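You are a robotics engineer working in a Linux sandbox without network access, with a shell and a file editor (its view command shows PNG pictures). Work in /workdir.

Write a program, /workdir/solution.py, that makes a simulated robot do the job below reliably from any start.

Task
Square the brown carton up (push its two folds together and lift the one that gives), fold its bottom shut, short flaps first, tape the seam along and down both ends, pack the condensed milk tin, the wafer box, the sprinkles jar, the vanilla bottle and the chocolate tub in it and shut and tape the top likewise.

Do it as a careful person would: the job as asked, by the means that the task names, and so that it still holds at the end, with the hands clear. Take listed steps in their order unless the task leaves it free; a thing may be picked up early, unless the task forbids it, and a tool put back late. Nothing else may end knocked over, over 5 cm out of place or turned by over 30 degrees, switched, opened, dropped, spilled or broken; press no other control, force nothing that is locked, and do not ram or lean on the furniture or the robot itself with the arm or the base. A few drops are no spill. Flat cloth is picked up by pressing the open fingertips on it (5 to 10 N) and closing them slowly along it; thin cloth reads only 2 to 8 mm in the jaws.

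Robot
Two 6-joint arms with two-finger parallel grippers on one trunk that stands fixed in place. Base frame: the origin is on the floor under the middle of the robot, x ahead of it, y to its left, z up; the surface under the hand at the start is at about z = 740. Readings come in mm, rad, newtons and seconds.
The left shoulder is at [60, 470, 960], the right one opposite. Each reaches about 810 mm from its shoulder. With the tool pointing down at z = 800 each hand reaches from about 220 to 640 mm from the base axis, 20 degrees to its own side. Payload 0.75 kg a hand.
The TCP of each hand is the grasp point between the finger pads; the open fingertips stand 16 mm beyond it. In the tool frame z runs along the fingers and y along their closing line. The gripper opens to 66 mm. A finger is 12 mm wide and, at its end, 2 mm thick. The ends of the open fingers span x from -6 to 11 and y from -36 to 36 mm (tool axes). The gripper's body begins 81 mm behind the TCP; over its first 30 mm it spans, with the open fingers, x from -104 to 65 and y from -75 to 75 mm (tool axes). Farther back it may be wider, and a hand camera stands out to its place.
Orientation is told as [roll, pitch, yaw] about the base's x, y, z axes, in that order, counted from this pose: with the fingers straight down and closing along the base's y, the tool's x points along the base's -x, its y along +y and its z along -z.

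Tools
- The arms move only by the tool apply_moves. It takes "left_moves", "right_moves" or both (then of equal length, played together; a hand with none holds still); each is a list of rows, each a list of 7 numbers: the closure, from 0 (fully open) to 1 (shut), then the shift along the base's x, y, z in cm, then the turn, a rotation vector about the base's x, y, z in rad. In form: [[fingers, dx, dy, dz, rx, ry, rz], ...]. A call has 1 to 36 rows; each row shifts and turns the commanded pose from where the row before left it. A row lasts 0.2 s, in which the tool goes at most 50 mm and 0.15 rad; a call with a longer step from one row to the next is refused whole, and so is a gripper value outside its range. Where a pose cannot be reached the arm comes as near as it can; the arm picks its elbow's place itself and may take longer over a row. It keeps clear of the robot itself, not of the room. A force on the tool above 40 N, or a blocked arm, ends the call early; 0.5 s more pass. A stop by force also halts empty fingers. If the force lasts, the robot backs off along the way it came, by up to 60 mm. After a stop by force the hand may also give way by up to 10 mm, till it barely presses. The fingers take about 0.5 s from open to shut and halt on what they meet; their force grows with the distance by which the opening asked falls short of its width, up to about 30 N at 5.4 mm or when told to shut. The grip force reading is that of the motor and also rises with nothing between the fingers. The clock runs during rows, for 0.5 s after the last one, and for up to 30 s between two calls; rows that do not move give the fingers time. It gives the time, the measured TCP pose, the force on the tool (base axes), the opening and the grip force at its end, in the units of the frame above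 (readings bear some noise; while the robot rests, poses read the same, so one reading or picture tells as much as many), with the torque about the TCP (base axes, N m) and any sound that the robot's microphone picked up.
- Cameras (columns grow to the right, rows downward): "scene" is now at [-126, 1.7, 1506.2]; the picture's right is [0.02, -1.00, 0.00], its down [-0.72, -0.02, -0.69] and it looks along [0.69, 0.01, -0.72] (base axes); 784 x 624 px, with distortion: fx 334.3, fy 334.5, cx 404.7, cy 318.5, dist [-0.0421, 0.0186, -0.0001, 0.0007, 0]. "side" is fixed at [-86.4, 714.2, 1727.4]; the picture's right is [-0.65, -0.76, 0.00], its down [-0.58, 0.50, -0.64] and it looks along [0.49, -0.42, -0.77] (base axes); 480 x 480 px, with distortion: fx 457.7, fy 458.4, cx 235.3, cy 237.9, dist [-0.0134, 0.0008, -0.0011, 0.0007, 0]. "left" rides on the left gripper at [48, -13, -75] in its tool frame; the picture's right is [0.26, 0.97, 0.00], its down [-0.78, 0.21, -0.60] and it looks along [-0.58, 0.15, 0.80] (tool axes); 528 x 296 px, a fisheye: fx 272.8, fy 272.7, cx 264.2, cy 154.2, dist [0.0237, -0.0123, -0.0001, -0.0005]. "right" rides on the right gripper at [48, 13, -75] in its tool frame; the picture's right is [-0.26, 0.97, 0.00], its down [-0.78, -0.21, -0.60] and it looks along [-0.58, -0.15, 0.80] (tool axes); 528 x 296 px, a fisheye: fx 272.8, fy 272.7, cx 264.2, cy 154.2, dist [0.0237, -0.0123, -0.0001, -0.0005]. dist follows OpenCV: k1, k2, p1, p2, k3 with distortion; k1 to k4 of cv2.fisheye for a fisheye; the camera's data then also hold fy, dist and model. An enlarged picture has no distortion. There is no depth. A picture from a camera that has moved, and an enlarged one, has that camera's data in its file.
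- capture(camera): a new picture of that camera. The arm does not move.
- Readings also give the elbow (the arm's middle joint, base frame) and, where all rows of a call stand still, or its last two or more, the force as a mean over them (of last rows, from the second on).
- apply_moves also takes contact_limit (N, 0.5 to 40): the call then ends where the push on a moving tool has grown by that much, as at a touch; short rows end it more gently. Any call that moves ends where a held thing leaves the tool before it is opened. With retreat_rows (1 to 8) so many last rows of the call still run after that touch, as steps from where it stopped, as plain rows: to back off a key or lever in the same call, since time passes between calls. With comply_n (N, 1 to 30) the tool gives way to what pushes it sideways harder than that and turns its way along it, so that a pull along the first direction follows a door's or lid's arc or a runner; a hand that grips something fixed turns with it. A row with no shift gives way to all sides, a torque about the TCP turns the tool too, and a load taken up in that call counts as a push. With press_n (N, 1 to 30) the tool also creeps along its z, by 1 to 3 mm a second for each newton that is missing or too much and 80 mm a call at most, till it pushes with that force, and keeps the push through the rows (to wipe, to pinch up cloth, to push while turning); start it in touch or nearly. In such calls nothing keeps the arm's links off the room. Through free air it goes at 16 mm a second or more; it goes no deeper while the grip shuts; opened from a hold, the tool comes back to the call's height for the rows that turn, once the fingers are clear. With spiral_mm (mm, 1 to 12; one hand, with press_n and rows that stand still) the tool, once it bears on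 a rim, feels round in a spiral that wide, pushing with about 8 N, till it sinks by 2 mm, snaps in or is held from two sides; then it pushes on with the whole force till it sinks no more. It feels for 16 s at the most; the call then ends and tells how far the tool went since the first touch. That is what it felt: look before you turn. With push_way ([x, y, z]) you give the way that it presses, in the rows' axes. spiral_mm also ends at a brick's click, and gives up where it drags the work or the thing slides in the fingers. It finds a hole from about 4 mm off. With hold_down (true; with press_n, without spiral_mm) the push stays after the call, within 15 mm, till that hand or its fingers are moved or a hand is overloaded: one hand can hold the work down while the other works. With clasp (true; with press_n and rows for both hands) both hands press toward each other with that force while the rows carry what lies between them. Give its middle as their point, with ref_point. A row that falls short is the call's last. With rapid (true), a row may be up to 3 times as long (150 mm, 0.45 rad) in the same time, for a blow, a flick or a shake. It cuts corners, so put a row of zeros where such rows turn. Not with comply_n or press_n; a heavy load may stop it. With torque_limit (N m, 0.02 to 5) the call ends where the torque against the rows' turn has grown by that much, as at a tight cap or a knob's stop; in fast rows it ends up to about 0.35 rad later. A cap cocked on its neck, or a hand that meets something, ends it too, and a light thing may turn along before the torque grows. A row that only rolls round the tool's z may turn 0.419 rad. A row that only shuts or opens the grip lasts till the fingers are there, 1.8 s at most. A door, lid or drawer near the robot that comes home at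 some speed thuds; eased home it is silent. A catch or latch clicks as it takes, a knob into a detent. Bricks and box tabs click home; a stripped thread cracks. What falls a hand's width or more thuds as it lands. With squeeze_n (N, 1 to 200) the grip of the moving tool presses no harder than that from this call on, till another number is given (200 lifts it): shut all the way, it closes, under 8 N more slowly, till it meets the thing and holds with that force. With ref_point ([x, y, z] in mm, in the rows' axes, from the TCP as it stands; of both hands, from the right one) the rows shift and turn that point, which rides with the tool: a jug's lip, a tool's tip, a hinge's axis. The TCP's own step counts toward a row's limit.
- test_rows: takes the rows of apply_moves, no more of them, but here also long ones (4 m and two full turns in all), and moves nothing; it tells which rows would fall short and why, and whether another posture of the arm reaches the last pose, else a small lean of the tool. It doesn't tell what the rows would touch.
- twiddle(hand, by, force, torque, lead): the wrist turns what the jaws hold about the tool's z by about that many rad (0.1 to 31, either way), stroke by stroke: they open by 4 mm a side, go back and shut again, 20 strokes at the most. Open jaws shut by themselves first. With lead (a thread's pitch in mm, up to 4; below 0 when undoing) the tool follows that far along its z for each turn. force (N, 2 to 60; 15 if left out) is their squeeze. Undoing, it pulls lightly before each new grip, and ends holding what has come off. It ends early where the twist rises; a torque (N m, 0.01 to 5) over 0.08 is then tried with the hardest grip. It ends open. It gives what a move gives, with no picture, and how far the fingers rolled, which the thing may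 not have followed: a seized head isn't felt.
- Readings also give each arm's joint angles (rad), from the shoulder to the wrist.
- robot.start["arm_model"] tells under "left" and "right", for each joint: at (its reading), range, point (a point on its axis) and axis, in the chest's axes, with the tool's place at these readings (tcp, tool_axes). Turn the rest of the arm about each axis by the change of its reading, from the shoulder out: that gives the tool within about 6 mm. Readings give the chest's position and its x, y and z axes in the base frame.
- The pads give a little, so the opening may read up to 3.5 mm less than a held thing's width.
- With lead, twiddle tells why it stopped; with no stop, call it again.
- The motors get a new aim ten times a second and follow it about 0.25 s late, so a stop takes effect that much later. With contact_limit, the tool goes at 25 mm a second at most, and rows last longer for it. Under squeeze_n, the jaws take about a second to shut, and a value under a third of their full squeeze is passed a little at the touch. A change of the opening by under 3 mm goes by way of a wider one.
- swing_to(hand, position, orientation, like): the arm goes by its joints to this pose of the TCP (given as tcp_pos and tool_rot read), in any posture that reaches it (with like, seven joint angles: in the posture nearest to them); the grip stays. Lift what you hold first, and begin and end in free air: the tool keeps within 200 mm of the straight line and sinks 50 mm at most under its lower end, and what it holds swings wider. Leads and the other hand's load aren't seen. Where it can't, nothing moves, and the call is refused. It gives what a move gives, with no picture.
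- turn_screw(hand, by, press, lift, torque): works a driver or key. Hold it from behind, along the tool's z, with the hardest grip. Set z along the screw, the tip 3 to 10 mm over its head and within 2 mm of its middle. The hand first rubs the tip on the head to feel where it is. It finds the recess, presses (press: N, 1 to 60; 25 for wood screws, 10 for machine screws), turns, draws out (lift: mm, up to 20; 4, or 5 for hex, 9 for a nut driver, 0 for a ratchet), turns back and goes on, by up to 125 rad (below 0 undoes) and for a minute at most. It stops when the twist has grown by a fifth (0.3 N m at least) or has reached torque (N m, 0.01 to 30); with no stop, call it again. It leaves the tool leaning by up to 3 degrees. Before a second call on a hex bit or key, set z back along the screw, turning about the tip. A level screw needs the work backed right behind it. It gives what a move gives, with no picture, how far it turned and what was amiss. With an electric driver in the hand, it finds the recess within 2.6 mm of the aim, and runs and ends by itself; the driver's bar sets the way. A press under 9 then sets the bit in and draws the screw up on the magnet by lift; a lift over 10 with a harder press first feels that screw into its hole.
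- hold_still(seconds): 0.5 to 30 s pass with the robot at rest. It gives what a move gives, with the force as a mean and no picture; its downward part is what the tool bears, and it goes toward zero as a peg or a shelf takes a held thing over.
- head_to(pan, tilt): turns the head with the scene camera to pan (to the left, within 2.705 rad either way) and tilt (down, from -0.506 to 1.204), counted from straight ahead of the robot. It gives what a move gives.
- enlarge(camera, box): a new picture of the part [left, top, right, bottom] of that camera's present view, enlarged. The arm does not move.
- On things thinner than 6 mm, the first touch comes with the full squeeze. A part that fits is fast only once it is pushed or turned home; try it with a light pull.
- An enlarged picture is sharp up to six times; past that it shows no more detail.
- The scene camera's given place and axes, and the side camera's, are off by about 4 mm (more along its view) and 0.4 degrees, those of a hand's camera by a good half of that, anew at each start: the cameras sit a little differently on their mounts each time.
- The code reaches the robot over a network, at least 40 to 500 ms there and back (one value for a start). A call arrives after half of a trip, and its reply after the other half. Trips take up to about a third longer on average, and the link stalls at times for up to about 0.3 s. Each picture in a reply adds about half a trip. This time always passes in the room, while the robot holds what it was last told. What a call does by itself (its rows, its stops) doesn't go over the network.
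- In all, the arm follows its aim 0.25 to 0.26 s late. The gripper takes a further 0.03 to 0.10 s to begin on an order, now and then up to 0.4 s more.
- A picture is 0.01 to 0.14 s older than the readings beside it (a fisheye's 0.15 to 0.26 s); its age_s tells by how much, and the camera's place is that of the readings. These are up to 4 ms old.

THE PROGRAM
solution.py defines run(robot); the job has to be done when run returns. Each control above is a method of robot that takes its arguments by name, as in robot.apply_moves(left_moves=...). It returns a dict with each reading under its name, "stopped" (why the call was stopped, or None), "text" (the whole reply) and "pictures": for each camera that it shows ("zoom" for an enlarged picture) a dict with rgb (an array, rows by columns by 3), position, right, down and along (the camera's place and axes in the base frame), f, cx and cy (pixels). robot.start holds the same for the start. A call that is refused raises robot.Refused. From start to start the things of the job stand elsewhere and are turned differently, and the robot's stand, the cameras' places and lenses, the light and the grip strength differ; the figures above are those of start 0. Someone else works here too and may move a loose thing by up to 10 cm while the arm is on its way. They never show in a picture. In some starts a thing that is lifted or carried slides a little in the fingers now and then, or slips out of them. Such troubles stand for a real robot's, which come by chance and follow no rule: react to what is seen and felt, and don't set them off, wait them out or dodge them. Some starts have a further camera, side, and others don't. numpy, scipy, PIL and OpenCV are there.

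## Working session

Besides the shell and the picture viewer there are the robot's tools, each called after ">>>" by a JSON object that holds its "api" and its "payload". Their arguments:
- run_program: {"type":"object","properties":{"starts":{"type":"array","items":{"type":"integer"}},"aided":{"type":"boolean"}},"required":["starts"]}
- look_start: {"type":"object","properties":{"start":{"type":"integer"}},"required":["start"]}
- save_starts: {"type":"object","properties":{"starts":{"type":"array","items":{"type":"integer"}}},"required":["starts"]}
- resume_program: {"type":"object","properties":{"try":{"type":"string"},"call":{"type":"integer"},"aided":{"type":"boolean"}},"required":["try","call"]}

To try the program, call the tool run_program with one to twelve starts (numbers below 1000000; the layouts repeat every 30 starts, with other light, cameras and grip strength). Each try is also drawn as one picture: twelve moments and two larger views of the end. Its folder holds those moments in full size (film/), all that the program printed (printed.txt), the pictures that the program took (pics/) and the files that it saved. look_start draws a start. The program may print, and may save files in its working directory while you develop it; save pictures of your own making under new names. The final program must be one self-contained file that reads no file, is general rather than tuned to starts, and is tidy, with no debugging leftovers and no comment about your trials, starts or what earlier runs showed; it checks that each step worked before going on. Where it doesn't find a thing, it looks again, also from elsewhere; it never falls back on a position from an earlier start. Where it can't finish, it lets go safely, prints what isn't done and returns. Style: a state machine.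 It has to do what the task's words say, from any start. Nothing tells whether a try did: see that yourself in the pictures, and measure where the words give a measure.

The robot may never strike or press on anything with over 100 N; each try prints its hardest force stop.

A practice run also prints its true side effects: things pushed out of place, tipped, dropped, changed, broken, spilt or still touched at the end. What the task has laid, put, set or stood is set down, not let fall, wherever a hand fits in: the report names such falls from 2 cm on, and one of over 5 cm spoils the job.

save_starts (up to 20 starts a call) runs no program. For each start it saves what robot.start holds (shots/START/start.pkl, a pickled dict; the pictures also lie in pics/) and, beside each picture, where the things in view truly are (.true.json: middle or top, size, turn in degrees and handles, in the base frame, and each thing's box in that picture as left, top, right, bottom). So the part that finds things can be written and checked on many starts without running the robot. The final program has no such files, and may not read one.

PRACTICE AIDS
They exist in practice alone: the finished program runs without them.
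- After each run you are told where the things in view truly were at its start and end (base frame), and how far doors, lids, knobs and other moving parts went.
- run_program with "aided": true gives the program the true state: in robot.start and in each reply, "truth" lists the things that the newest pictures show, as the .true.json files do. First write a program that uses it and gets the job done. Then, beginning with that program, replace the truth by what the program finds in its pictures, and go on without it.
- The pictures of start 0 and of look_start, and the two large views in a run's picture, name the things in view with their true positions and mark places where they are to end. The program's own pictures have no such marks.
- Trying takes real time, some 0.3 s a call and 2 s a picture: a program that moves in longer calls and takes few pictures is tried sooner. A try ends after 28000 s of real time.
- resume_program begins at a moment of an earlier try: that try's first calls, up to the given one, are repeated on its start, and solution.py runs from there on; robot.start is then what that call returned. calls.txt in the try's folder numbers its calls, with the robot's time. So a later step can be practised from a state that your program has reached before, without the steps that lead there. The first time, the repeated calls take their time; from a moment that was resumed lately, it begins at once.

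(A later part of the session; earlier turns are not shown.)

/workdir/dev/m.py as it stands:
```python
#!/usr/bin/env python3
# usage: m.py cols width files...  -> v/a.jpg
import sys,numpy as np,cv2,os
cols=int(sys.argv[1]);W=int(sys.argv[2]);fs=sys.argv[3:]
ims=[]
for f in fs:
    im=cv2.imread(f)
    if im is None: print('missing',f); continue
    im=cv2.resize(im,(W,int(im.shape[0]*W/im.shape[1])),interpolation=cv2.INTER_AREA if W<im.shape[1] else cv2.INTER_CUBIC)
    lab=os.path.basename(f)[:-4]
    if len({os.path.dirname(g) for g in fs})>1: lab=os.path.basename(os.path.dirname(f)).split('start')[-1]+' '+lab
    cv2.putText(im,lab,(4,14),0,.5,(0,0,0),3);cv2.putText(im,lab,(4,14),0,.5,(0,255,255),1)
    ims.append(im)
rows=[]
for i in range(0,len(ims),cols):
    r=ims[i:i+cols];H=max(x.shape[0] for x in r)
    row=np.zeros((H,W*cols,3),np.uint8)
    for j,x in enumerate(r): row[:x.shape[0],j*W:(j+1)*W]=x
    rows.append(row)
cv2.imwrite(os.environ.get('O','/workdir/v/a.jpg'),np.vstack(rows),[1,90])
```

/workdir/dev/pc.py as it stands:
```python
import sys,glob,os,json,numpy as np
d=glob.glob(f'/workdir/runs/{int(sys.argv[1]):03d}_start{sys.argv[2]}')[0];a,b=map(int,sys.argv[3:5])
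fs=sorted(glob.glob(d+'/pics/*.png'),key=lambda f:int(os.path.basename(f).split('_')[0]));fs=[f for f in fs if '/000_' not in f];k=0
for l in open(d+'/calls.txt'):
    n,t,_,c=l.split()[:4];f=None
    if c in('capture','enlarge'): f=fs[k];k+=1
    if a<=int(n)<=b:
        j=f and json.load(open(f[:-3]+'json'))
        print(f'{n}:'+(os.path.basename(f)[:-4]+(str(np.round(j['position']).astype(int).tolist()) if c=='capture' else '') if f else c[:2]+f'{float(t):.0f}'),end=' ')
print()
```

```bash
cd /workdir; sed -n 272,545p src/p5.py
```

```text
        near, far = np.linspace(np.minimum(box.flaps[:2], 65) - 5, [92, 76], 7).T
        left = [(near[0], 100, 40), (near[0], 50, 25)] + [(angle, 55 - angle / 6, 5) for angle in near]
        left = [tip_on_flap(box, NEAR, leaning(box.a, 60), *key, -8) for key in left]
        R = leaning(box.b, 2)
        right = [(far[0], 100, 32), (far[0], 58, 17)] + [(angle, np.interp(angle, [50, 76], [56, 63]), 2) for angle in far]
        right = [finger(box.flap(FAR, *key, -31), R, box.a) for key in right]
        self.begin_both({'left': left, 'right': right}, 0)
        arms.move(left=left[1], right=right[1])
        arms.move(left=left[2:], right=right[2:], speed=45)
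        box = self.look(flaps={NEAR: (60, 110), FAR: (70, 85)})
        arms.move(right=spanning_stroke(box)[1:], speed=45)
        arms.move(left=[placed(box.at(-70, 0, 25), left[0][1]), placed(box.at(-135, 0, 100), left[0][1])])
        self.look(flaps={NEAR: (70, 115), FAR: (70, 115)}, corners=SQUARE)
        return self.fold_long_flaps

    def crease_back_flap(self):
        """Bend the back flap over the short ones between the left fingers, since a push on it would shove the empty carton off."""
        arms, stroke = self.arms, easiest('left', [creasing_stroke(self.carton, tilt) for tilt in (70, 76, 55)])
        self.begin('left', stroke, 0.3)
        arms.move(left=stroke[1], speed=80)
        arms.move(left=stroke[2], rest=2)
        self.creased = 1 < arms.opening('left') < 7
        if not self.creased:
            raise Trouble('the hand missed the back flap')
        arms.move(left=stroke[3:], speed=60, spin=25)
        self.look(flaps={NEAR: (70, 115), FAR: (70, 115), BACK: (20, 45)})
        return self.fold_long_flaps

    def fold_long_flaps(self):
        """Fold the back flap over the short ones, hold it there and fold the front flap."""
        if not self.creased:
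            return self.crease_back_flap
        arms, box = self.arms, self.carton
        back = back_flap_stroke(box)
        self.begin('left', back, 0)
        arms.move(left=back[1:3])
        arms.move(left=back[3:-4], speed=40)
        arms['left'].press(12)
        arms.move(left=back[-4], rest=2)
        arms.move(right=placed(box.at(30, -40, 92), leaning(box.b, 8)))
        box = self.look(flaps={NEAR: (80, 95), FAR: (80, 95), BACK: (80, 95)})
        R = leaning(turn(Z, 20) @ box.b, 33)
        keys = [(0, 110, 52), (0, 55, 30)] + [(angle, 55, 5) for angle in (0, 15, 30, 45, 60, 75, 90, 98)] + [(60, 55, 32), (40, 55, 82)]
        front = [tip_on_flap(box, FRONT, R, *key, -45) for key in keys]
        arms.move(right=front[:2])
        arms.move(right=front[2:-2], speed=50)
        arms['left'].press(0)
        arms.move(left=back[-3:], right=front[-3:], speed=100)
        if min(self.look(flaps={**SHUT, BACK: (0, 80), FRONT: (0, 80)}, reach=24).flaps[2:]) < 18:
            raise Trouble('a long flap did not fold')
        self.shut = True
        return self.check_tape

    # ---- taping

    def hold_long_flaps(self):
        """Hold both long flaps down with the left hand. Those of the top gape too wide for it, so the right hand helps."""
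        arms, box = self.arms, self.carton
        left = [placed(box.at(-60, b * self.upright, c), leaning(box.a, 45)) for b, c in ((14, 90), (14, 35), (0, 5))]
        keys = [(15, 105, 50), (15, 55, 25)] + [(angle, 55, 5) for angle in (30, 45, 60, 75, 90, 98)] + [(90, 55, 30), (70, 55, 90)]
        right = [tip_on_flap(box, FRONT, leaning(turn(Z, 20) @ box.b, 33), *key, 30) for key in keys]
        if self.upright:
            self.begin_both({'left': left, 'right': right}, 0)
            arms.move(right=right[1:-2], speed=60)
        else:
            self.begin('left', left, 0)
        arms['left'].press(22)
        arms.move(left=left[1:], speed=40)
        if self.upright:
            arms.move(right=right[-2:])
        if self.look(flaps={**SHUT, BACK: (25, 95)}).flaps[BACK] < 55:
            raise Trouble('the long flaps are not held down')
        self.look(flaps=SHUT)
        return self.take_gun

    def gun_stroke(self):
        """The way down onto the gun's handle, and the posture above it."""
        p = self.gun.at(Gun.HANDLE)
        strokes = [[(p + height * Z, self.gun.axes @ turn(X, cant) @ Gun.hold(43)) for height in (70, 6, 0)] for cant in (7, -7, 10, -10)]
        choices = [(stroke, trace('right', stroke, q)) for stroke in strokes for q in postures('right', *stroke[0]) if q[4] < 0 and q[5] < 0]
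        choices = [(stroke, path) for stroke, path in choices if path is not None]
        if not choices:
            raise Trouble('the tape gun is out of reach')
        stroke, path = max(choices, key=lambda choice: min(margin(choice[1]).min(), 0.08))
        return stroke, path[0]

    def bear_gun(self, weight):
        R = Gun.hold(52)
        self.arms['right'].loads = [((Gun.WEIGHT_AT - Gun.HANDLE) @ R, -weight * Z)] if weight else []
        self.arms['right'].held = [np.column_stack([(Gun.BALLS[:, :3] - Gun.HANDLE) @ R, Gun.BALLS[:, 3]])] if weight else []

    def take_gun(self):
        arms = self.arms
        arms.travel('right', self.gun_stroke()[1], self.around(), 0.2)
        self.gun = self.eyes.gun_at_hand(self.gun)
        stroke, q = self.gun_stroke()
        arms.travel('right', q, self.around())
        arms.move(right=stroke[-1], speed=50)
        arms.move(right=(None, None, 1), rest=3)
        if 17 < arms.opening('right') < 27:
            self.hold = -Gun.HANDLE @ Gun.hold(52), 52
            self.bear_gun(Gun.WEIGHT)
            arms.move(right=stroke[0], speed=40)
            if arms.opening('right') > 17 and self.eyes.held_gun('right'):
                return self.tape
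        self.release_gun(stroke)
        raise Trouble('the tape gun does not sit well in the hand')

    def roll(self, *keys, **options):
        """Move the gun's roller through keys (a, c, slant)."""
        self.arms.heard = ''  #D
        self.arms.move(right=[taping_pose(self.carton, self.hold, *key) for key in keys], **options)
        print(' r', self.arms.heard.count('rip'), 'snap' * ('snap' in self.arms.heard), sep='', end='')  #D
        if not 17 < self.arms.opening('right') < 30:
            raise Trouble('the tape gun is not in the hand')

    def tape(self):
        """See how the gun sits in the hand, and roll the tape up the far end."""
        box = self.carton
        keys = (130, 35, -35), (135, -50, -42), (0, 3, 0), (-100, -55, 58)
        self.begin('right', [taping_pose(box, self.hold, *key) for key in keys], but=[self.gun])
        self.hold = self.eyes.held_gun('left')
        if not self.hold:
            raise Trouble('the tape gun has shifted in the hand')
        self.bear_gun(7)
        low, wall = -48 if self.upright else -52, 95 - min(2 * self.passes, 4)
        self.roll((136, 4, -40), (135, low, -42), (122, low, -42), speed=80)
        self.roll((wall, low, -42), (wall, -4, -42), (118, 0, -40), speed=30)
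        self.passes += 1
        return self.tape_seam

    def tape_seam(self):
        """Roll the tape along the seam, the left hand stepping aside on the way, then down the near end, and cut it there."""
        arms, box = self.arms, self.carton
        self.roll((116, 22, -28), (93, 22, -15), speed=50)
        self.roll((93, 3, -15), (30, 3, -6), speed=35)
        arms['left'].press(0)
        arms.shift(left=10 * Z, speed=30)
        arms.shift(left=30 * Z - 30 * box.a)
        R = leaning(turn(Z, -51) @ box.a, 63)
        arms.move(left=[(*placed(box.at(-80, 40, 50), leaning(turn(Z, -42) @ box.a, 42)), 1),
                        placed(box.at(-70, 80, 40), R), placed(box.at(-10, 55, 30), R)])
        arms.move(left=placed(box.at(-10, 55, 5), R), speed=30)
        arms['left'].press(24)
        arms.move(left=(None, None))
        self.roll((-95, 3, 3), (-97, 22, 10), speed=40)
        self.roll((-124, 18, 45), (-123, -8, 52), speed=50, spin=25)
        wall = min(2 * self.passes, 4) - 99
        self.roll((wall, -8, 58), (wall + 3, -40, 58), (wall + 4, -55, 56), speed=30)
        self.roll((-112, -57, 36), (-150, -55, 32), (-150, 60, 20), speed=80, spin=25)
        arms['left'].press(0)
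        arms.move(left=placed(box.at(-10, 55, 35), R))
        self.bear_gun(Gun.WEIGHT)
        self.rest('left')
        return self.put_gun_back

    def release_gun(self, stroke):
        if self.arms.opening('right') > 17:
            self.arms.move(right=stroke[1], speed=40)
            self.bear_gun(0)
            self.arms.move(right=stroke[2])
        self.bear_gun(0)
        self.arms.move(right=(None, None, 0.2), rest=2)
        self.arms.move(right=stroke[0])

    def lay_gun_down(self):
        self.gun = self.gun_place
        stroke, q = self.gun_stroke()
        self.arms.travel('right', q, self.around(self.gun))
        self.release_gun(stroke)

    def put_gun_back(self):
        self.lay_gun_down()
        self.gun = self.eyes.gun_at_hand(self.gun)
        self.look(flaps=SPRUNG, reach=24)
        return self.check_tape

    def right_gun(self):
        """Take the tape gun from above and lay it in its place again."""
        arms = self.arms
        keys = [(self.gun, 70), (self.gun, 4), (self.gun, 8), (self.gun_place, 8), (self.gun_place, 4), (self.gun_place, 70)]
        stroke = easiest('right', [[(gun.at(Gun.HANDLE - 15 * X) + height * Z, gun.axes @ leaning(X, 5, roll)) for gun, height in keys]
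                                   for roll in (0, 180)])
        self.begin('right', stroke, 0.2)
        arms.move(right=stroke[1], speed=50)
        arms.move(right=(None, None, 1), rest=3)
        arms.move(right=stroke[2:5], speed=40, spin=15)
        arms.move(right=(None, None, 0.2), rest=2)
        arms.move(right=stroke[5])
        self.rest('right')
        self.gun = self.eyes.gun(self.gun_place)
        return self.check_tape

    def is_taped(self):
        """Look at the seam and the near end with the head, and at the far end with the right hand."""
        box, depths = self.carton.folded(dict.fromkeys(range(4), 90)), np.linspace(12, 44 if self.passes < 2 else 32, 5)
        if not self.eyes.tape_from_head(box, depths):
            return False
        self.begin('right', easiest('right', [[(box.at(175, 0, 25), leaning(turn(Z, swivel) @ -box.a, 10))] for swivel in (0, -20)]), 0)
        return self.eyes.tape_from_hand(box, depths)

    def check_tape(self):
        """Go on if the seam is taped, or else tape it."""
        off = self.gun.at(Gun.HANDLE) - self.gun_place.at(Gun.HANDLE)
        if norm(off) > 20 or off[0] < -7 or abs(wrap(self.gun.yaw - self.gun_place.yaw)) > 6:
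            return self.right_gun
        if self.passes and self.is_taped():
            self.carton, self.taped = self.carton.folded(dict.fromkeys(range(4), 90)), True
            return self.finish if self.upright else self.flip
        self.carton = self.carton.folded({BACK: 40, FRONT: 35})
        held_down = self.carton.moved(self.carton.pose + self.upright * np.array([3, 1, 2.5]))
        return self.centre if self.astray() or not can_tape(held_down) else self.hold_long_flaps

    # ---- packing

    def flip(self):
        """Clasp the carton between both hands and turn its open top up."""
        target = self.station(True)
        phases = flipping_strokes(self.carton, target)
        self.begin_both(joined(phases), 0)
        for name, speed, spin in (('down', 150, 35), ('clasp', 30, 35), ('lift', 60, 23), ('roll', 60, 35), ('lower', 50, 23),
                                  ('loose', 40, 35), ('off', 150, 35)):
            self.arms.move(**phases[name], speed=speed, spin=spin)
        self.carton, self.upright, self.shut, self.taped, self.passes = target, True, False, False, 0
        self.look(target, dict.fromkeys(range(4), (-25, 25)), SQUARE, 24)
        return self.spread

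    def spread(self):
        """Bend the top flaps outward, two opposite ones at a time, so that a hand fits into the carton."""
        for flaps in PAIRS:
            if max(self.carton.flaps[flaps]) > -42:
                strokes = spreading_strokes(self.carton, flaps)
                self.begin_both(strokes, 1)
                self.arms.move(**strokes, speed=70)
                self.look(flaps=dict.fromkeys(flaps, (-110, 10)), reach=24)
                return self.spread
        return self.pack

    def takings(self, side, good, manner, spare=0):
        """The grips with which a hand can see and take a good, first those with the most room, a fair view and the fewest vain tries."""
        solids, sure, found = self.around(good.name), self.around(good.name, self.eyes.room), []
        top, boards = good.top + 20 * heading(np.arange(0, 360, 90)), self.carton.solids()
        for grip in grips(good, *manner):
            stroke = taking_stroke(good, grip)
            eye = lens(side, stroke[0])
            in_reach = all(postures(side, p + (4 + spare) * unit(p - SHOULDER[side]), R) for p, R in stroke[:2])
            if in_reach and hand_room(side, stroke[1], sure + [good.solid()], grip.opening) > min(self.leeway / 3, 1):
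                if not any(board.hides(eye, top).any() for board in boards):
                    trust = (20 if good.shows_top(eye) else 4) - 9 * sum(norm(eye - tried) < 25 for tried in self.vain_tries)
                    found.append((min(ease(side, stroke, solids, grip.opening, good.kind.weight)[0], trust), grip))
        return [grip for room, grip in sorted(found, key=lambda choice: -choice[0]) if room > self.leeway + spare]

    def handy(self, good, spare=4):
        """Tells whether a hand can take a good, and so that it can set it down standing."""
        return any(self.takings(side, good, manner, spare) for manner in manners(good, 60 if good.stands else 50) for side in SIDES)

    def into_carton(self, good, grip):
        """The room left at best, and the place, when the right hand sets a gripped good on an inner flap of the carton's bottom."""
        box, kind, choices = self.carton, good.kind, []
        solids = box.solids()[:8] + [other.solid() for other in self.packed.values()]
        turns = range(0, 360, 15) if kind.radius else kind.slot[2] + np.array([0, 180])
        for shift in grid((0, -2, 2), (0, -3, 3)) if self.leeway > 0 else grid(range(-8, 9, 4), range(-12, 13, 4)):
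            a, b = kind.slot[:2] + shift
            for angle in turns if abs(a) > LONG / 2 - FLAP + 8 else ():
                place = Good.standing(good.name, *box.at(a, b, 0)[:2], box.yaw + angle, FLOOR)
                room = min(hand_room('right', grip_pose(place, grip), solids, kind.width + 8), gap(place, solids), 10)
                choices.append((room - 0.3 * norm(shift), place))
        for room, place in sorted(choices, key=lambda choice: -choice[0]):
            if ease('right', setting_stroke(place, grip, 150))[0] > 10:
                return room, place
        return -np.inf, None

    def packing(self, good, spare=0):
        """A grip with which the right hand can both take a good and set it into the carton, and the place there."""
```

View /workdir/runs/089_start145/film.png

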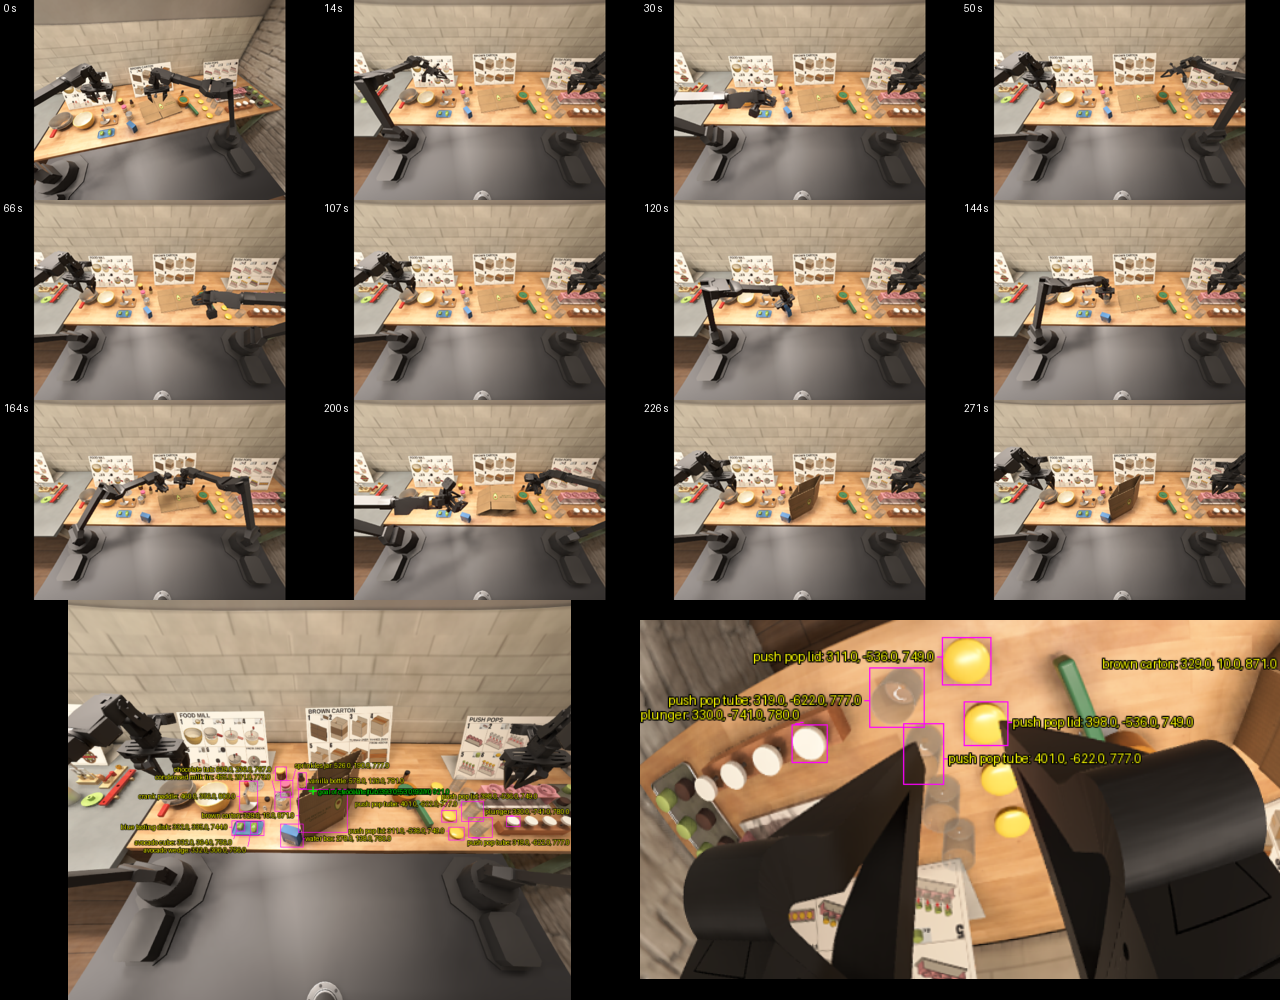

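```bash
cd /workdir; python3 dev/pc.py 89 145 100 136
```

```text
100:ap160 101:ap164 102:121_zoom 103:ap166 104:ap167 105:ap170 106:ap171 107:126_zoom 108:ap175 109:ap177 110:130_zoom 111:ap180 112:ap183 113:ap185 114:135_zoom 115:ap189 116:ap192 117:ap194 118:139_zoom 119:ap200 120:ap203 121:ap205 122:ap206 123:ap211 124:ap213 125:148_zoom 126:sw214 127:sw215 128:ap216 129:ap218 130:ap221 131:ap226 132:sw226 133:sw227 134:158_zoom 135:159_zoom 136:sw236 
```

```bash
cd /workdir; ls runs/089_start145/pics | sed -n '135,165p' | tr '\n' ' '; cd runs/089_start145/pics; python3 /workdir/dev/m.py 4 400 $(ls $PWD/* | sed -n '139,162p' | grep png | head -0) 2>/dev/null; ls | grep -E '^(13[89]|14[0-9]|15[0-9])'
```

```text
139_zoom.json
139_zoom.png
148_zoom.json
148_zoom.png
158_zoom.json
158_zoom.png
159_zoom.json
159_zoom.png
```

```bash
cd /workdir; P=runs/089_start145/pics; python3 dev/m.py 2 640 $P/139_zoom.png $P/148_zoom.png $P/158_zoom.png runs/089_start145/film/09_200s.png; grep -n "def standing_stroke" -A28 src/p4.py
```

```text
46:def standing_stroke(tube, target, swivel):
47-    """For the right hand the way to pinch an opened carton's upper flap, carry it upright and set it down."""
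48-    def onto(depth, pitch, height):
49-        R = tool_axes(-tube.c * cos(pitch) - Z * sin(pitch), tube.a) @ turn(Y, -swivel)
50-        return placed(tube.flap(BACK, 0, FLAP - depth, height, -5), R)
51-
52-    pinch = [onto(-4, 48, 60), onto(3, 48, 0), onto(27, 36, -6), onto(45, 20, 0)]
53-    down = [placed(target.flap(BACK, 0, FLAP - 45, along=-5) + height * Z, turn(target.a, tilt) @ leaning(-target.a, swivel))
54-            for height, tilt in ((35, 10), (15, 5), (0, 2))]
55-    if tube.c[2] > 0.5:
56-        pinch = [placed(tube.flap(BACK, tube.flaps[BACK], FLAP - depth, along=-5), leaning(-tube.a, swivel)) for depth in (-60, -10, 20, 45, 30, 10, 10)]
57-        return pinch + down[1:]
58-    (p, R), half = pinch[-1], blend(pinch[-1], down[0], 0.4)
59-    return pinch + [(p + [20, 0, 130], turn(tube.a, 10) @ R), (half[0] * LEVEL + 1010 * Z, half[1])] + down
60-
61-
62-def finger(point, R, toward):
63-    """The pose of the open hand that brings to a point the tip of the finger on one side."""
64-    return (*placed(point, R, [5, np.sign(R[:, 1] @ toward) * 33, 16]), 0)
65-
66-
67-def clasping(side, centre, yaw, roll, pitch, push):
68-    """The pose of a hand that pushes so far into an end wall, rolled about the fingers and pitched down by a share."""
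69-    sign = 1 if side == 'left' else -1
70-    line = heading(yaw if side == 'left' else ROLLING_YAW)
71-    R = turn(line, roll) @ tool_axes(sign * line, -sign * Z)
72-    upper = np.sign(R[2, 1]) if pitch else 0
73-    point = centre - sign * heading(yaw) * (LONG / 2 + BOARD - push) + 33 * abs(upper) * Z
74-    return (*placed(point, turn(np.cross(Z, sign * line), pitch * (28 if side == 'left' else 45)) @ R, [5, 33 * upper, 16]), 0)
```

View /workdir/v/a.jpg

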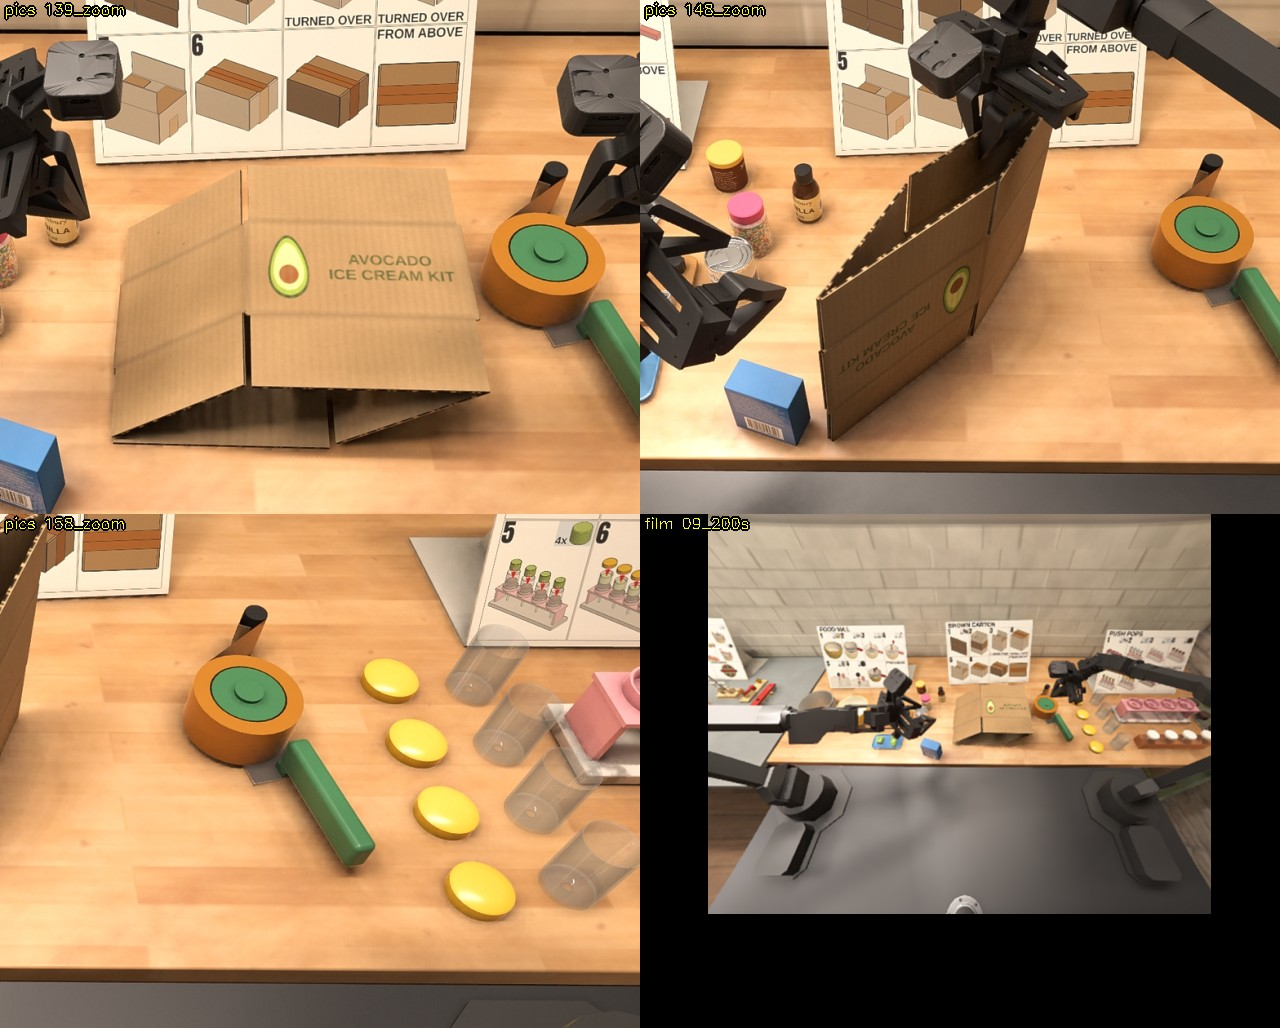

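```bash
cd /workdir; cat src/p3z.py; cat dev/S.py
```

```text
# ---------------------------------------------------------------- the eyes

# Postures in which a hand's camera sees the table from many sides, the hand staying high above it.
OUTLOOKS = np.radians([[2, 20, 88, 52, 74, 117], [37, 33, 79, 46, 47, 95], [65, 29, 67, -9, 85, 97], [43, 26, 76, -15, 69, 36],
                       [67, -13, 125, -42, 60, -112], [77, 14, 94, -44, 74, -117], [42, 39, 53, -22, 62, -128], [20, 27, 72, -1, 82, -124]])
STRIPS = ((120, 560), (-180, 320), (-500, 80), (-740, -260))
ANYWHERE = grid(range(200, 740, 6), range(-340, 400, 6), [0])


def corners(low, high):
    return np.array(list(itertools.product(*zip(low, high))), float)


def padded(solid, by):
    return Solid(solid.centre, solid.half + by, solid.axes, solid.radius)


class Eyes:
    """Takes pictures and finds the things in them."""

    def __init__(self, robot, arms):
        self.robot, self.arms = robot, arms
        self.mounts = {camera: np.zeros(6) for camera in ('scene', *SIDES)}
        self.scene = self.room = self.first_views = self.first_goods = None

    def aim(self):
        self.robot.head_to(pan=0.0, tilt=0.9)
        self.scene = View(self.robot.capture(camera='scene')['pictures']['scene'])

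    def zoom(self, points):
        """An enlarged view of the scene camera that holds some points."""
        pixels = self.scene.project(points)
        box = np.clip([pixels.min(0) - 6, pixels.max(0) + 6], 0, self.scene.size).astype(int).ravel().tolist()
        return View(self.robot.enlarge(camera='scene', box=box)['pictures']['zoom'])

    def strips(self):
        """Enlarged views that together hold the table."""
        return [self.zoom(corners((190, low, TABLE), (730, high, TABLE + 90))) for low, high in STRIPS]

    def shot(self, side):
        """A hand, its joint readings and the view of its camera."""
        self.arms.last = self.robot.hold_still(seconds=0.5)
        return side, self.arms.joints(side) - self.arms[side].offset, View(self.robot.capture(camera=side)['pictures'][side])

    def head_sight(self, view, screens=()):
        return Sight(view.moved(self.mounts['scene']), [*screens, TRUNK[0], *map(self.arms.body, SIDES)])

    def hand_sight(self, side, reading, view, screens=()):
        p, R = forward(side, reading + self.arms[side].offset)[:2]
        fingers = hand_balls(side, self.arms.opening(side))[len(PALM) + 1:]
        view = view.moved(self.mounts[side]).carried(forward(side, reading, NOMINAL), (p, R))
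        return Sight(view, [*screens, Balls(p + fingers[:, :3] @ R.T, fingers[:, 3])])

    def survey(self, shots):
        """Calibrate the arms by the hands' shots, map the room, and find the carton, the tape gun and the goods."""
        views = self.strips()
        rating, flat = find_flat_carton([self.head_sight(view) for view in views])
        if rating < 0.26:
            raise Trouble('the flat carton is not to be seen')
        u, v = (PLAN - lying_point(flat, 0, 0, 0)) @ flat.a, (PLAN - flat.centre) @ flat.c
        table = TableMap(views, PLAN + (np.interp(u, [-100, 50], [7, 12.3]) * (abs(u - 75) < 177) * (abs(v) < 131))[..., None] * Z)
        marked = [(*shot, *marks) for shot in shots for marks in [table.landmarks(shot[2])] if marks]
        mounts, offsets, seats, miss = calibrate(self.scene, marked)
        if miss > 1.2 or min(sum(shot[0] == side for shot in marked) for side in SIDES) < 5:
            raise Trouble('the cameras do not agree on where the hands are')
        self.mounts = mounts
        for side in SIDES:
            self.arms[side].calibrate(offsets[side], seats[side])
        from_head = [self.head_sight(view) for view in views]
        sights = from_head + [self.hand_sight(*shot) for shot in shots]
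        found = {name: find_good(sights, name, ANYWHERE) for name in GOODS}
        found['tape gun'] = find_gun(from_head)
        for name, (rating, _) in found.items():
            if rating < 0.13:
                raise Trouble(f'the {name} is not to be seen')
        gun, goods = found['tape gun'][1], {name: found[name][1] for name in GOODS}
        known = [padded(solid, 4) for solid in gun.solids() + [good.solid() for good in goods.values()]]
        self.room = Room(sights, Solid(flat.centre, [180, 8, 135], flat.axes), known)
        self.first_views, self.first_goods = [(sight.view, sight.screens) for sight in from_head], dict(goods)
        return flat, gun, goods

    def carton(self, expected, reach, corners, play, screens):
        """The carton as it is seen, near where it is expected."""
        points = np.vstack([board_edges(expected.sheared(corner))[0][::7, 0] for corner in (min(corners), max(corners))])
        view = self.zoom(np.vstack([points + (reach + 12) * way for way in (X, -X, Y, -Y, 3 * Z)]))
        rating, carton = fit_carton([self.head_sight(view, screens)], expected, reach, corners, play)
        if rating < 0.15:
            raise Trouble('the carton is not as expected')
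        return carton

    def gun(self, expected):
        view = self.zoom(expected.at(corners((-390, -110, 0), (110, 210, 30))))
        rating, gun = find_gun([self.head_sight(view)])
        if rating < 0.35:
            raise Trouble('the tape gun is not to be seen')
        return gun

    def gun_at_hand(self, gun):
        """The tape gun as the camera of the right hand sees it from above the handle."""
        sight, shape, foot = self.hand_sight(*self.shot('right')), gun_shape(), gun.at(Gun.ROLL) - Gun.HALF_WIDTH * Z
        shape = shape[sight.shows(foot + shape[:, 0] @ gun.axes.T)]
        rating, pose = climb(lambda poses, reach: sight.match(shape, poses, reach), np.r_[foot[:2], gun.yaw], 3, 0.4)
        print('   gun %.2f' % rating, pose - [*foot[:2], gun.yaw], end='')  #D
        if rating < 0.3:
            raise Trouble('the tape gun is not where it was')
        return Gun.by_roll(pose)

    def held_gun(self, side):
        """How the tape gun sits in the right hand, as the scene camera and that of one hand see it; None if it sits badly."""
        p, R = self.arms.pose('right')
        roll = p + R @ Gun.hold(52).T @ (Gun.ROLL - Gun.HANDLE)
        sights = [self.hand_sight(*self.shot(side)), self.head_sight(self.zoom(corners(roll - 140, roll + 130)))]
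        rating, hold = fit_held_gun(sights, p, R)
        print('   hold', round(rating, 2), Gun.hold(52) @ hold[0] + Gun.HANDLE, round(hold[1]), end='')  #D
        return hold if rating > 0.24 and hold[1] < 61 else None

    def tape_from_head(self, carton, depths):
        """Tells whether tape is seen all along the seam and at some depths down the near end."""
        line = [carton.at(a, 0, BOARD) for a in range(-92, 93, 8)] + [carton.at(-LONG / 2 - BOARD, 0, -c) for c in depths]
        return shows_tape(self.head_sight(self.zoom(board_edges(carton)[0][:, 0])), np.array(line), carton.b)

    def tape_from_hand(self, carton, depths):
        """Tells whether the camera of the right hand sees tape at some depths down the far end."""
        return shows_tape(self.hand_sight(*self.shot('right')), np.array([carton.at(LONG / 2 + BOARD, 0, -c) for c in depths]), carton.b)

    def again(self, sight, good):
        """A good where it was or, if it has been moved, on the table around there; None if it is not to be seen."""
        spots = good.centre * LEVEL + grid(range(-124, 125, 4), range(-124, 125, 4), [0])
        find = find_good if good.stands else find_fallen
        near = find([sight], good.name, good.centre[None] * LEVEL, good.floor)
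        far = find([sight], good.name, spots[(norm(spots - good.centre * LEVEL) < 9) | (self.room.bare_around(spots) > 5)])
        print('   again', good.name, '%.2f %.2f' % (near[0], far[0]), near[1].centre - good.centre, far[1].centre - good.centre, file=open('log.txt', 'a'))  #D
        stays = near[0] > max(0.15, 0.7 * far[0]) and norm(near[1].centre - good.centre) < 12
        return near[1] if stays else far[1] if far[0] > 0.22 else None

    def goods(self, goods, screens):
        """The goods as the scene camera sees them now; one that is hidden or has not been moved stays as it was last seen."""
        centres = np.array([good.centre for good in goods.values()])
        sight = self.head_sight(self.zoom(corners(centres.min(0) - [130, 130, 45], centres.max(0) + [130, 130, 45])), screens)
        seen = {name: self.again(sight, good) or good for name, good in goods.items()}
        return {name: seen[name] if norm(seen[name].centre - good.centre) > 12 else good for name, good in goods.items()}

    def close_sights(self, side, good):
        """The sight of a hand that is near a good and, if that sees it only from the side, the sight of the head."""
        yield self.hand_sight(*self.shot(side))
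        if not good.shows_top(lens(side, self.arms.pose(side))):
            yield self.head_sight(self.zoom(corners(good.centre - [130, 130, 45], good.centre + [130, 130, 45])))

    def at_hand(self, side, good):
        """A good as it is seen once a hand is about to take it, or None."""
        found = filter(None, (self.again(sight, good) for sight in self.close_sights(side, good)))
        return min(found, key=lambda seen: norm(seen.centre - good.centre), default=None)

    def in_hand(self, side, good):
        """Tells whether the good that a hand holds is seen upright where it should be."""
        found = (find_good([sight], good.name, good.centre[None] * LEVEL, good.floor) for sight in self.close_sights(side, good))
        found = (print('   held %.2f' % r, (s.centre - good.centre)[:2], end='') or (r, s) for r, s in found)  #D
        return any(rating > 0.15 and norm(seen.centre - good.centre) < (7 if good.kind.radius else 12) for rating, seen in found)

    def in_carton(self, good):
        """A good that has just been packed, as the camera of the right hand sees it, or None."""
        rating, seen = find_good([self.hand_sight(*self.shot('right'))], good.name, good.centre[None] * LEVEL, FLOOR)
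        print('   packed %.2f' % rating, (seen.centre - good.centre)[:2], end='')  #D
        return seen if rating > 0.17 else None

    def seek(self, find, sights, name, spots, floor):
        """What a finder finds of a good, passing over other things that have looked like it from the first."""
        before = [Sight(*view) for view in self.first_views]
        for _ in range(3):
            rating, good = find(sights, name, spots, floor)
            near = norm((spots - good.centre) * LEVEL) < 24
            if rating < 0.15 or near.sum() < 2 or norm(good.centre - self.first_goods[name].centre) < 50:
                return rating, good
            if find(before, name, spots[near], floor)[0] < 0.8 * rating:
                return rating, good
            spots = spots[~near]
        return 0.0, good

    def anywhere(self, lost, shots, carton, others):
        """The rating and the place of a lost good, standing or lying, on the table or in the carton, by the head and by shots of the hands."""
        screens = carton.solids() + others
        sights = [self.head_sight(view, screens) for view in self.strips()] + [self.hand_sight(*shot, screens) for shot in shots]
        spots = grid(range(180, 760, 6), range(-420, 500, 6), [0])
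        spots = spots[np.min([solid.distance(spots + (TABLE + 30) * Z) for solid in screens], 0) > 12]
        inside = (np.abs((spots - carton.centre) @ carton.axes)[:, :2] < [LONG / 2, SHORT / 2]).all(1) & (carton.c[2] > 0.5)
        places = (spots[~inside & (self.room.distance(spots + (TABLE + 20) * Z) > 0)], TABLE), (spots[inside], FLOOR)
        found = [self.seek(find, sights, lost, *place) for find in (find_good, find_fallen) for place in places if len(place[0]) > 1]
        print('   anywhere', *['%.2f %s' % (r, g.centre) for r, g in found])  #D
        return max(found, key=lambda choice: choice[0])
exec(open('/workdir/dev/L.py').read())
exec(open('/workdir/dev/wrap.py').read().split('_sv=Eyes')[0])
def mv(d):
    v=View.__new__(View);v.__dict__.update(d);return v
SS=(1,2,4,8,9,13,15,18,19,21,23,29)
def load(s):
    D=pickle.load(open(f'/workdir/runs/064_start{s}/survey.pkl','rb'))
    D['native']=mv(D['native']);D['scene']=[mv(d) for d in D['scene']];D['wrist']=[(a,q,mv(d)) for a,q,d in D['wrist']];return D
def sheet(ims,cols,f='/workdir/v/a.jpg',w=None):
    ims=[np.asarray(i) for i in ims];ims=[np.dstack([i]*3) if i.ndim==2 else i for i in ims];ims=[np.clip(i,0,255).astype(np.uint8) for i in ims]
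    if w: ims=[cv2.resize(i,(w,int(i.shape[0]*w/i.shape[1])),interpolation=cv2.INTER_AREA) for i in ims]
    H,W=max(i.shape[0] for i in ims),max(i.shape[1] for i in ims);R=(len(ims)+cols-1)//cols;o=np.zeros((R*H,cols*W,3),np.uint8)
    for k,i in enumerate(ims): o[k//cols*H:k//cols*H+i.shape[0],k%cols*W:k%cols*W+i.shape[1]]=i
    Image.fromarray(o).save(f,quality=90)
def loadc(s):
    D=load(s);m,o,se,sh=pickle.load(open(f'/workdir/v/cal{s}.pkl','rb'))
    R=D['native'].axes;SEAT.update(se)
    D['scene']=[v.carried((D['native'].place,R),(D['native'].moved(m['scene']).place,D['native'].moved(m['scene']).axes)) for v in D['scene']]
    D['wrist']=[(a,q+o[a],v.moved(m[a]).carried(forward(a,q,NOMINAL),forward(a,q+o[a]))) for a,q,v in D['wrist']]
    return D
def sights(D):
    rest=[body(s,postures(s,REST[s],TOOL_DOWN)[0]) for s in SIDES]
    return [Sight(v,rest+TRUNK[:1]) for v in D['scene']],[Sight(v,[fingers(a,q,66)]) for a,q,v in D['wrist']]
def fingers(side,q,opening):
    p,R=forward(side,q)[:2];l=hand_balls(side,opening)[len(PALM)+1:];return Balls(p+l[:,:3]@R.T,l[:,3])
def dots(v,P,im=None,k=2,col=(0,255,0)):
    im=cv2.resize(v.rgb,None,fx=k,fy=k,interpolation=cv2.INTER_CUBIC) if im is None else im
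    for p in (v.project(P)+.5)*k-.5: cv2.circle(im,tuple(np.clip(p,-99,9999).round().astype(int).tolist()),1,col,-1)
    return im
def cdots(S,c,im=None,k=2,col=(0,0,255)):
    e,_,b=board_edges(c);return dots(S.view,e[S.shows(e[:,0],b),0],im,k,col)

def rdir(a):
    a=str(a).split('_');return glob.glob(f'/workdir/runs/{int(a[0]):03d}_'+(f'start{a[1]}' if a[1:] else '*'))[0]
def mark(r,k):
    J,name,se,GA[:]=undump(open(sorted(glob.glob(rdir(r)+'/m[0-9]*.pkl'))[k],'rb').read(),None);SEAT.update(se);return J
def looks(r): return [undump(open(f,'rb').read(),None) for f in sorted(glob.glob(rdir(r)+'/look*.pkl'))]
def hands(r):
    K='view screens side pose opening T state carton gun goods packed carried GA fn'.split()
    return [dict(zip(K,undump(open(f,'rb').read(),None)),f=f) for f in sorted(glob.glob(rdir(r)+'/hand*.pkl'))]
def pic(f):
    d=json.load(open(f.rsplit('.',1)[0]+'.json'));d['rgb']=np.array(Image.open(f).convert('RGB'));return View(d)
def strips(d):
    fs=sorted(glob.glob(d+'/pics/*zoom*.[pj][np]g'))[:4];SEAT.update(dict.fromkeys(SIDES,NOMINAL))
    rest=[body(s,postures(s,REST[s],TOOL_DOWN)[0]) for s in SIDES]
    return [Sight(pic(f),rest+TRUNK[:1]) for f in fs] if len(fs)==4 else None
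def reading(s,f):
    """side and joint readings that belong to a hand picture of a final-form run (needs save_starts)"""
    side='left' if 'left' in os.path.basename(f) else 'right';st=pickle.load(open(f'/workdir/shots/{s}/start.pkl','rb'))
    p0,R0=forward(side,np.delete(st[side+'_joint angles'],2),NOMINAL)[:2];v0=View(st['pictures'][side]);v=pic(f)
    A0,A=(x.axes if abs(np.array(st['pictures'][side]['along'])@v0.axes[:,2]-1)<1e-3 else x.axes.T for x in (v0,v))
    R=A@A0.T@R0;p=v.place-A@A0.T@(v0.place-p0);keep=SEAT[side];SEAT[side]=NOMINAL;q=postures(side,p,R);SEAT[side]=keep
    return side,q,v
_kn=Kind.__new__
Kind.__new__=lambda c,*a,**k:_kn(c,*(a[:7]+(1.0,)+a[7:] if len(a)==8 else a),**k)
```

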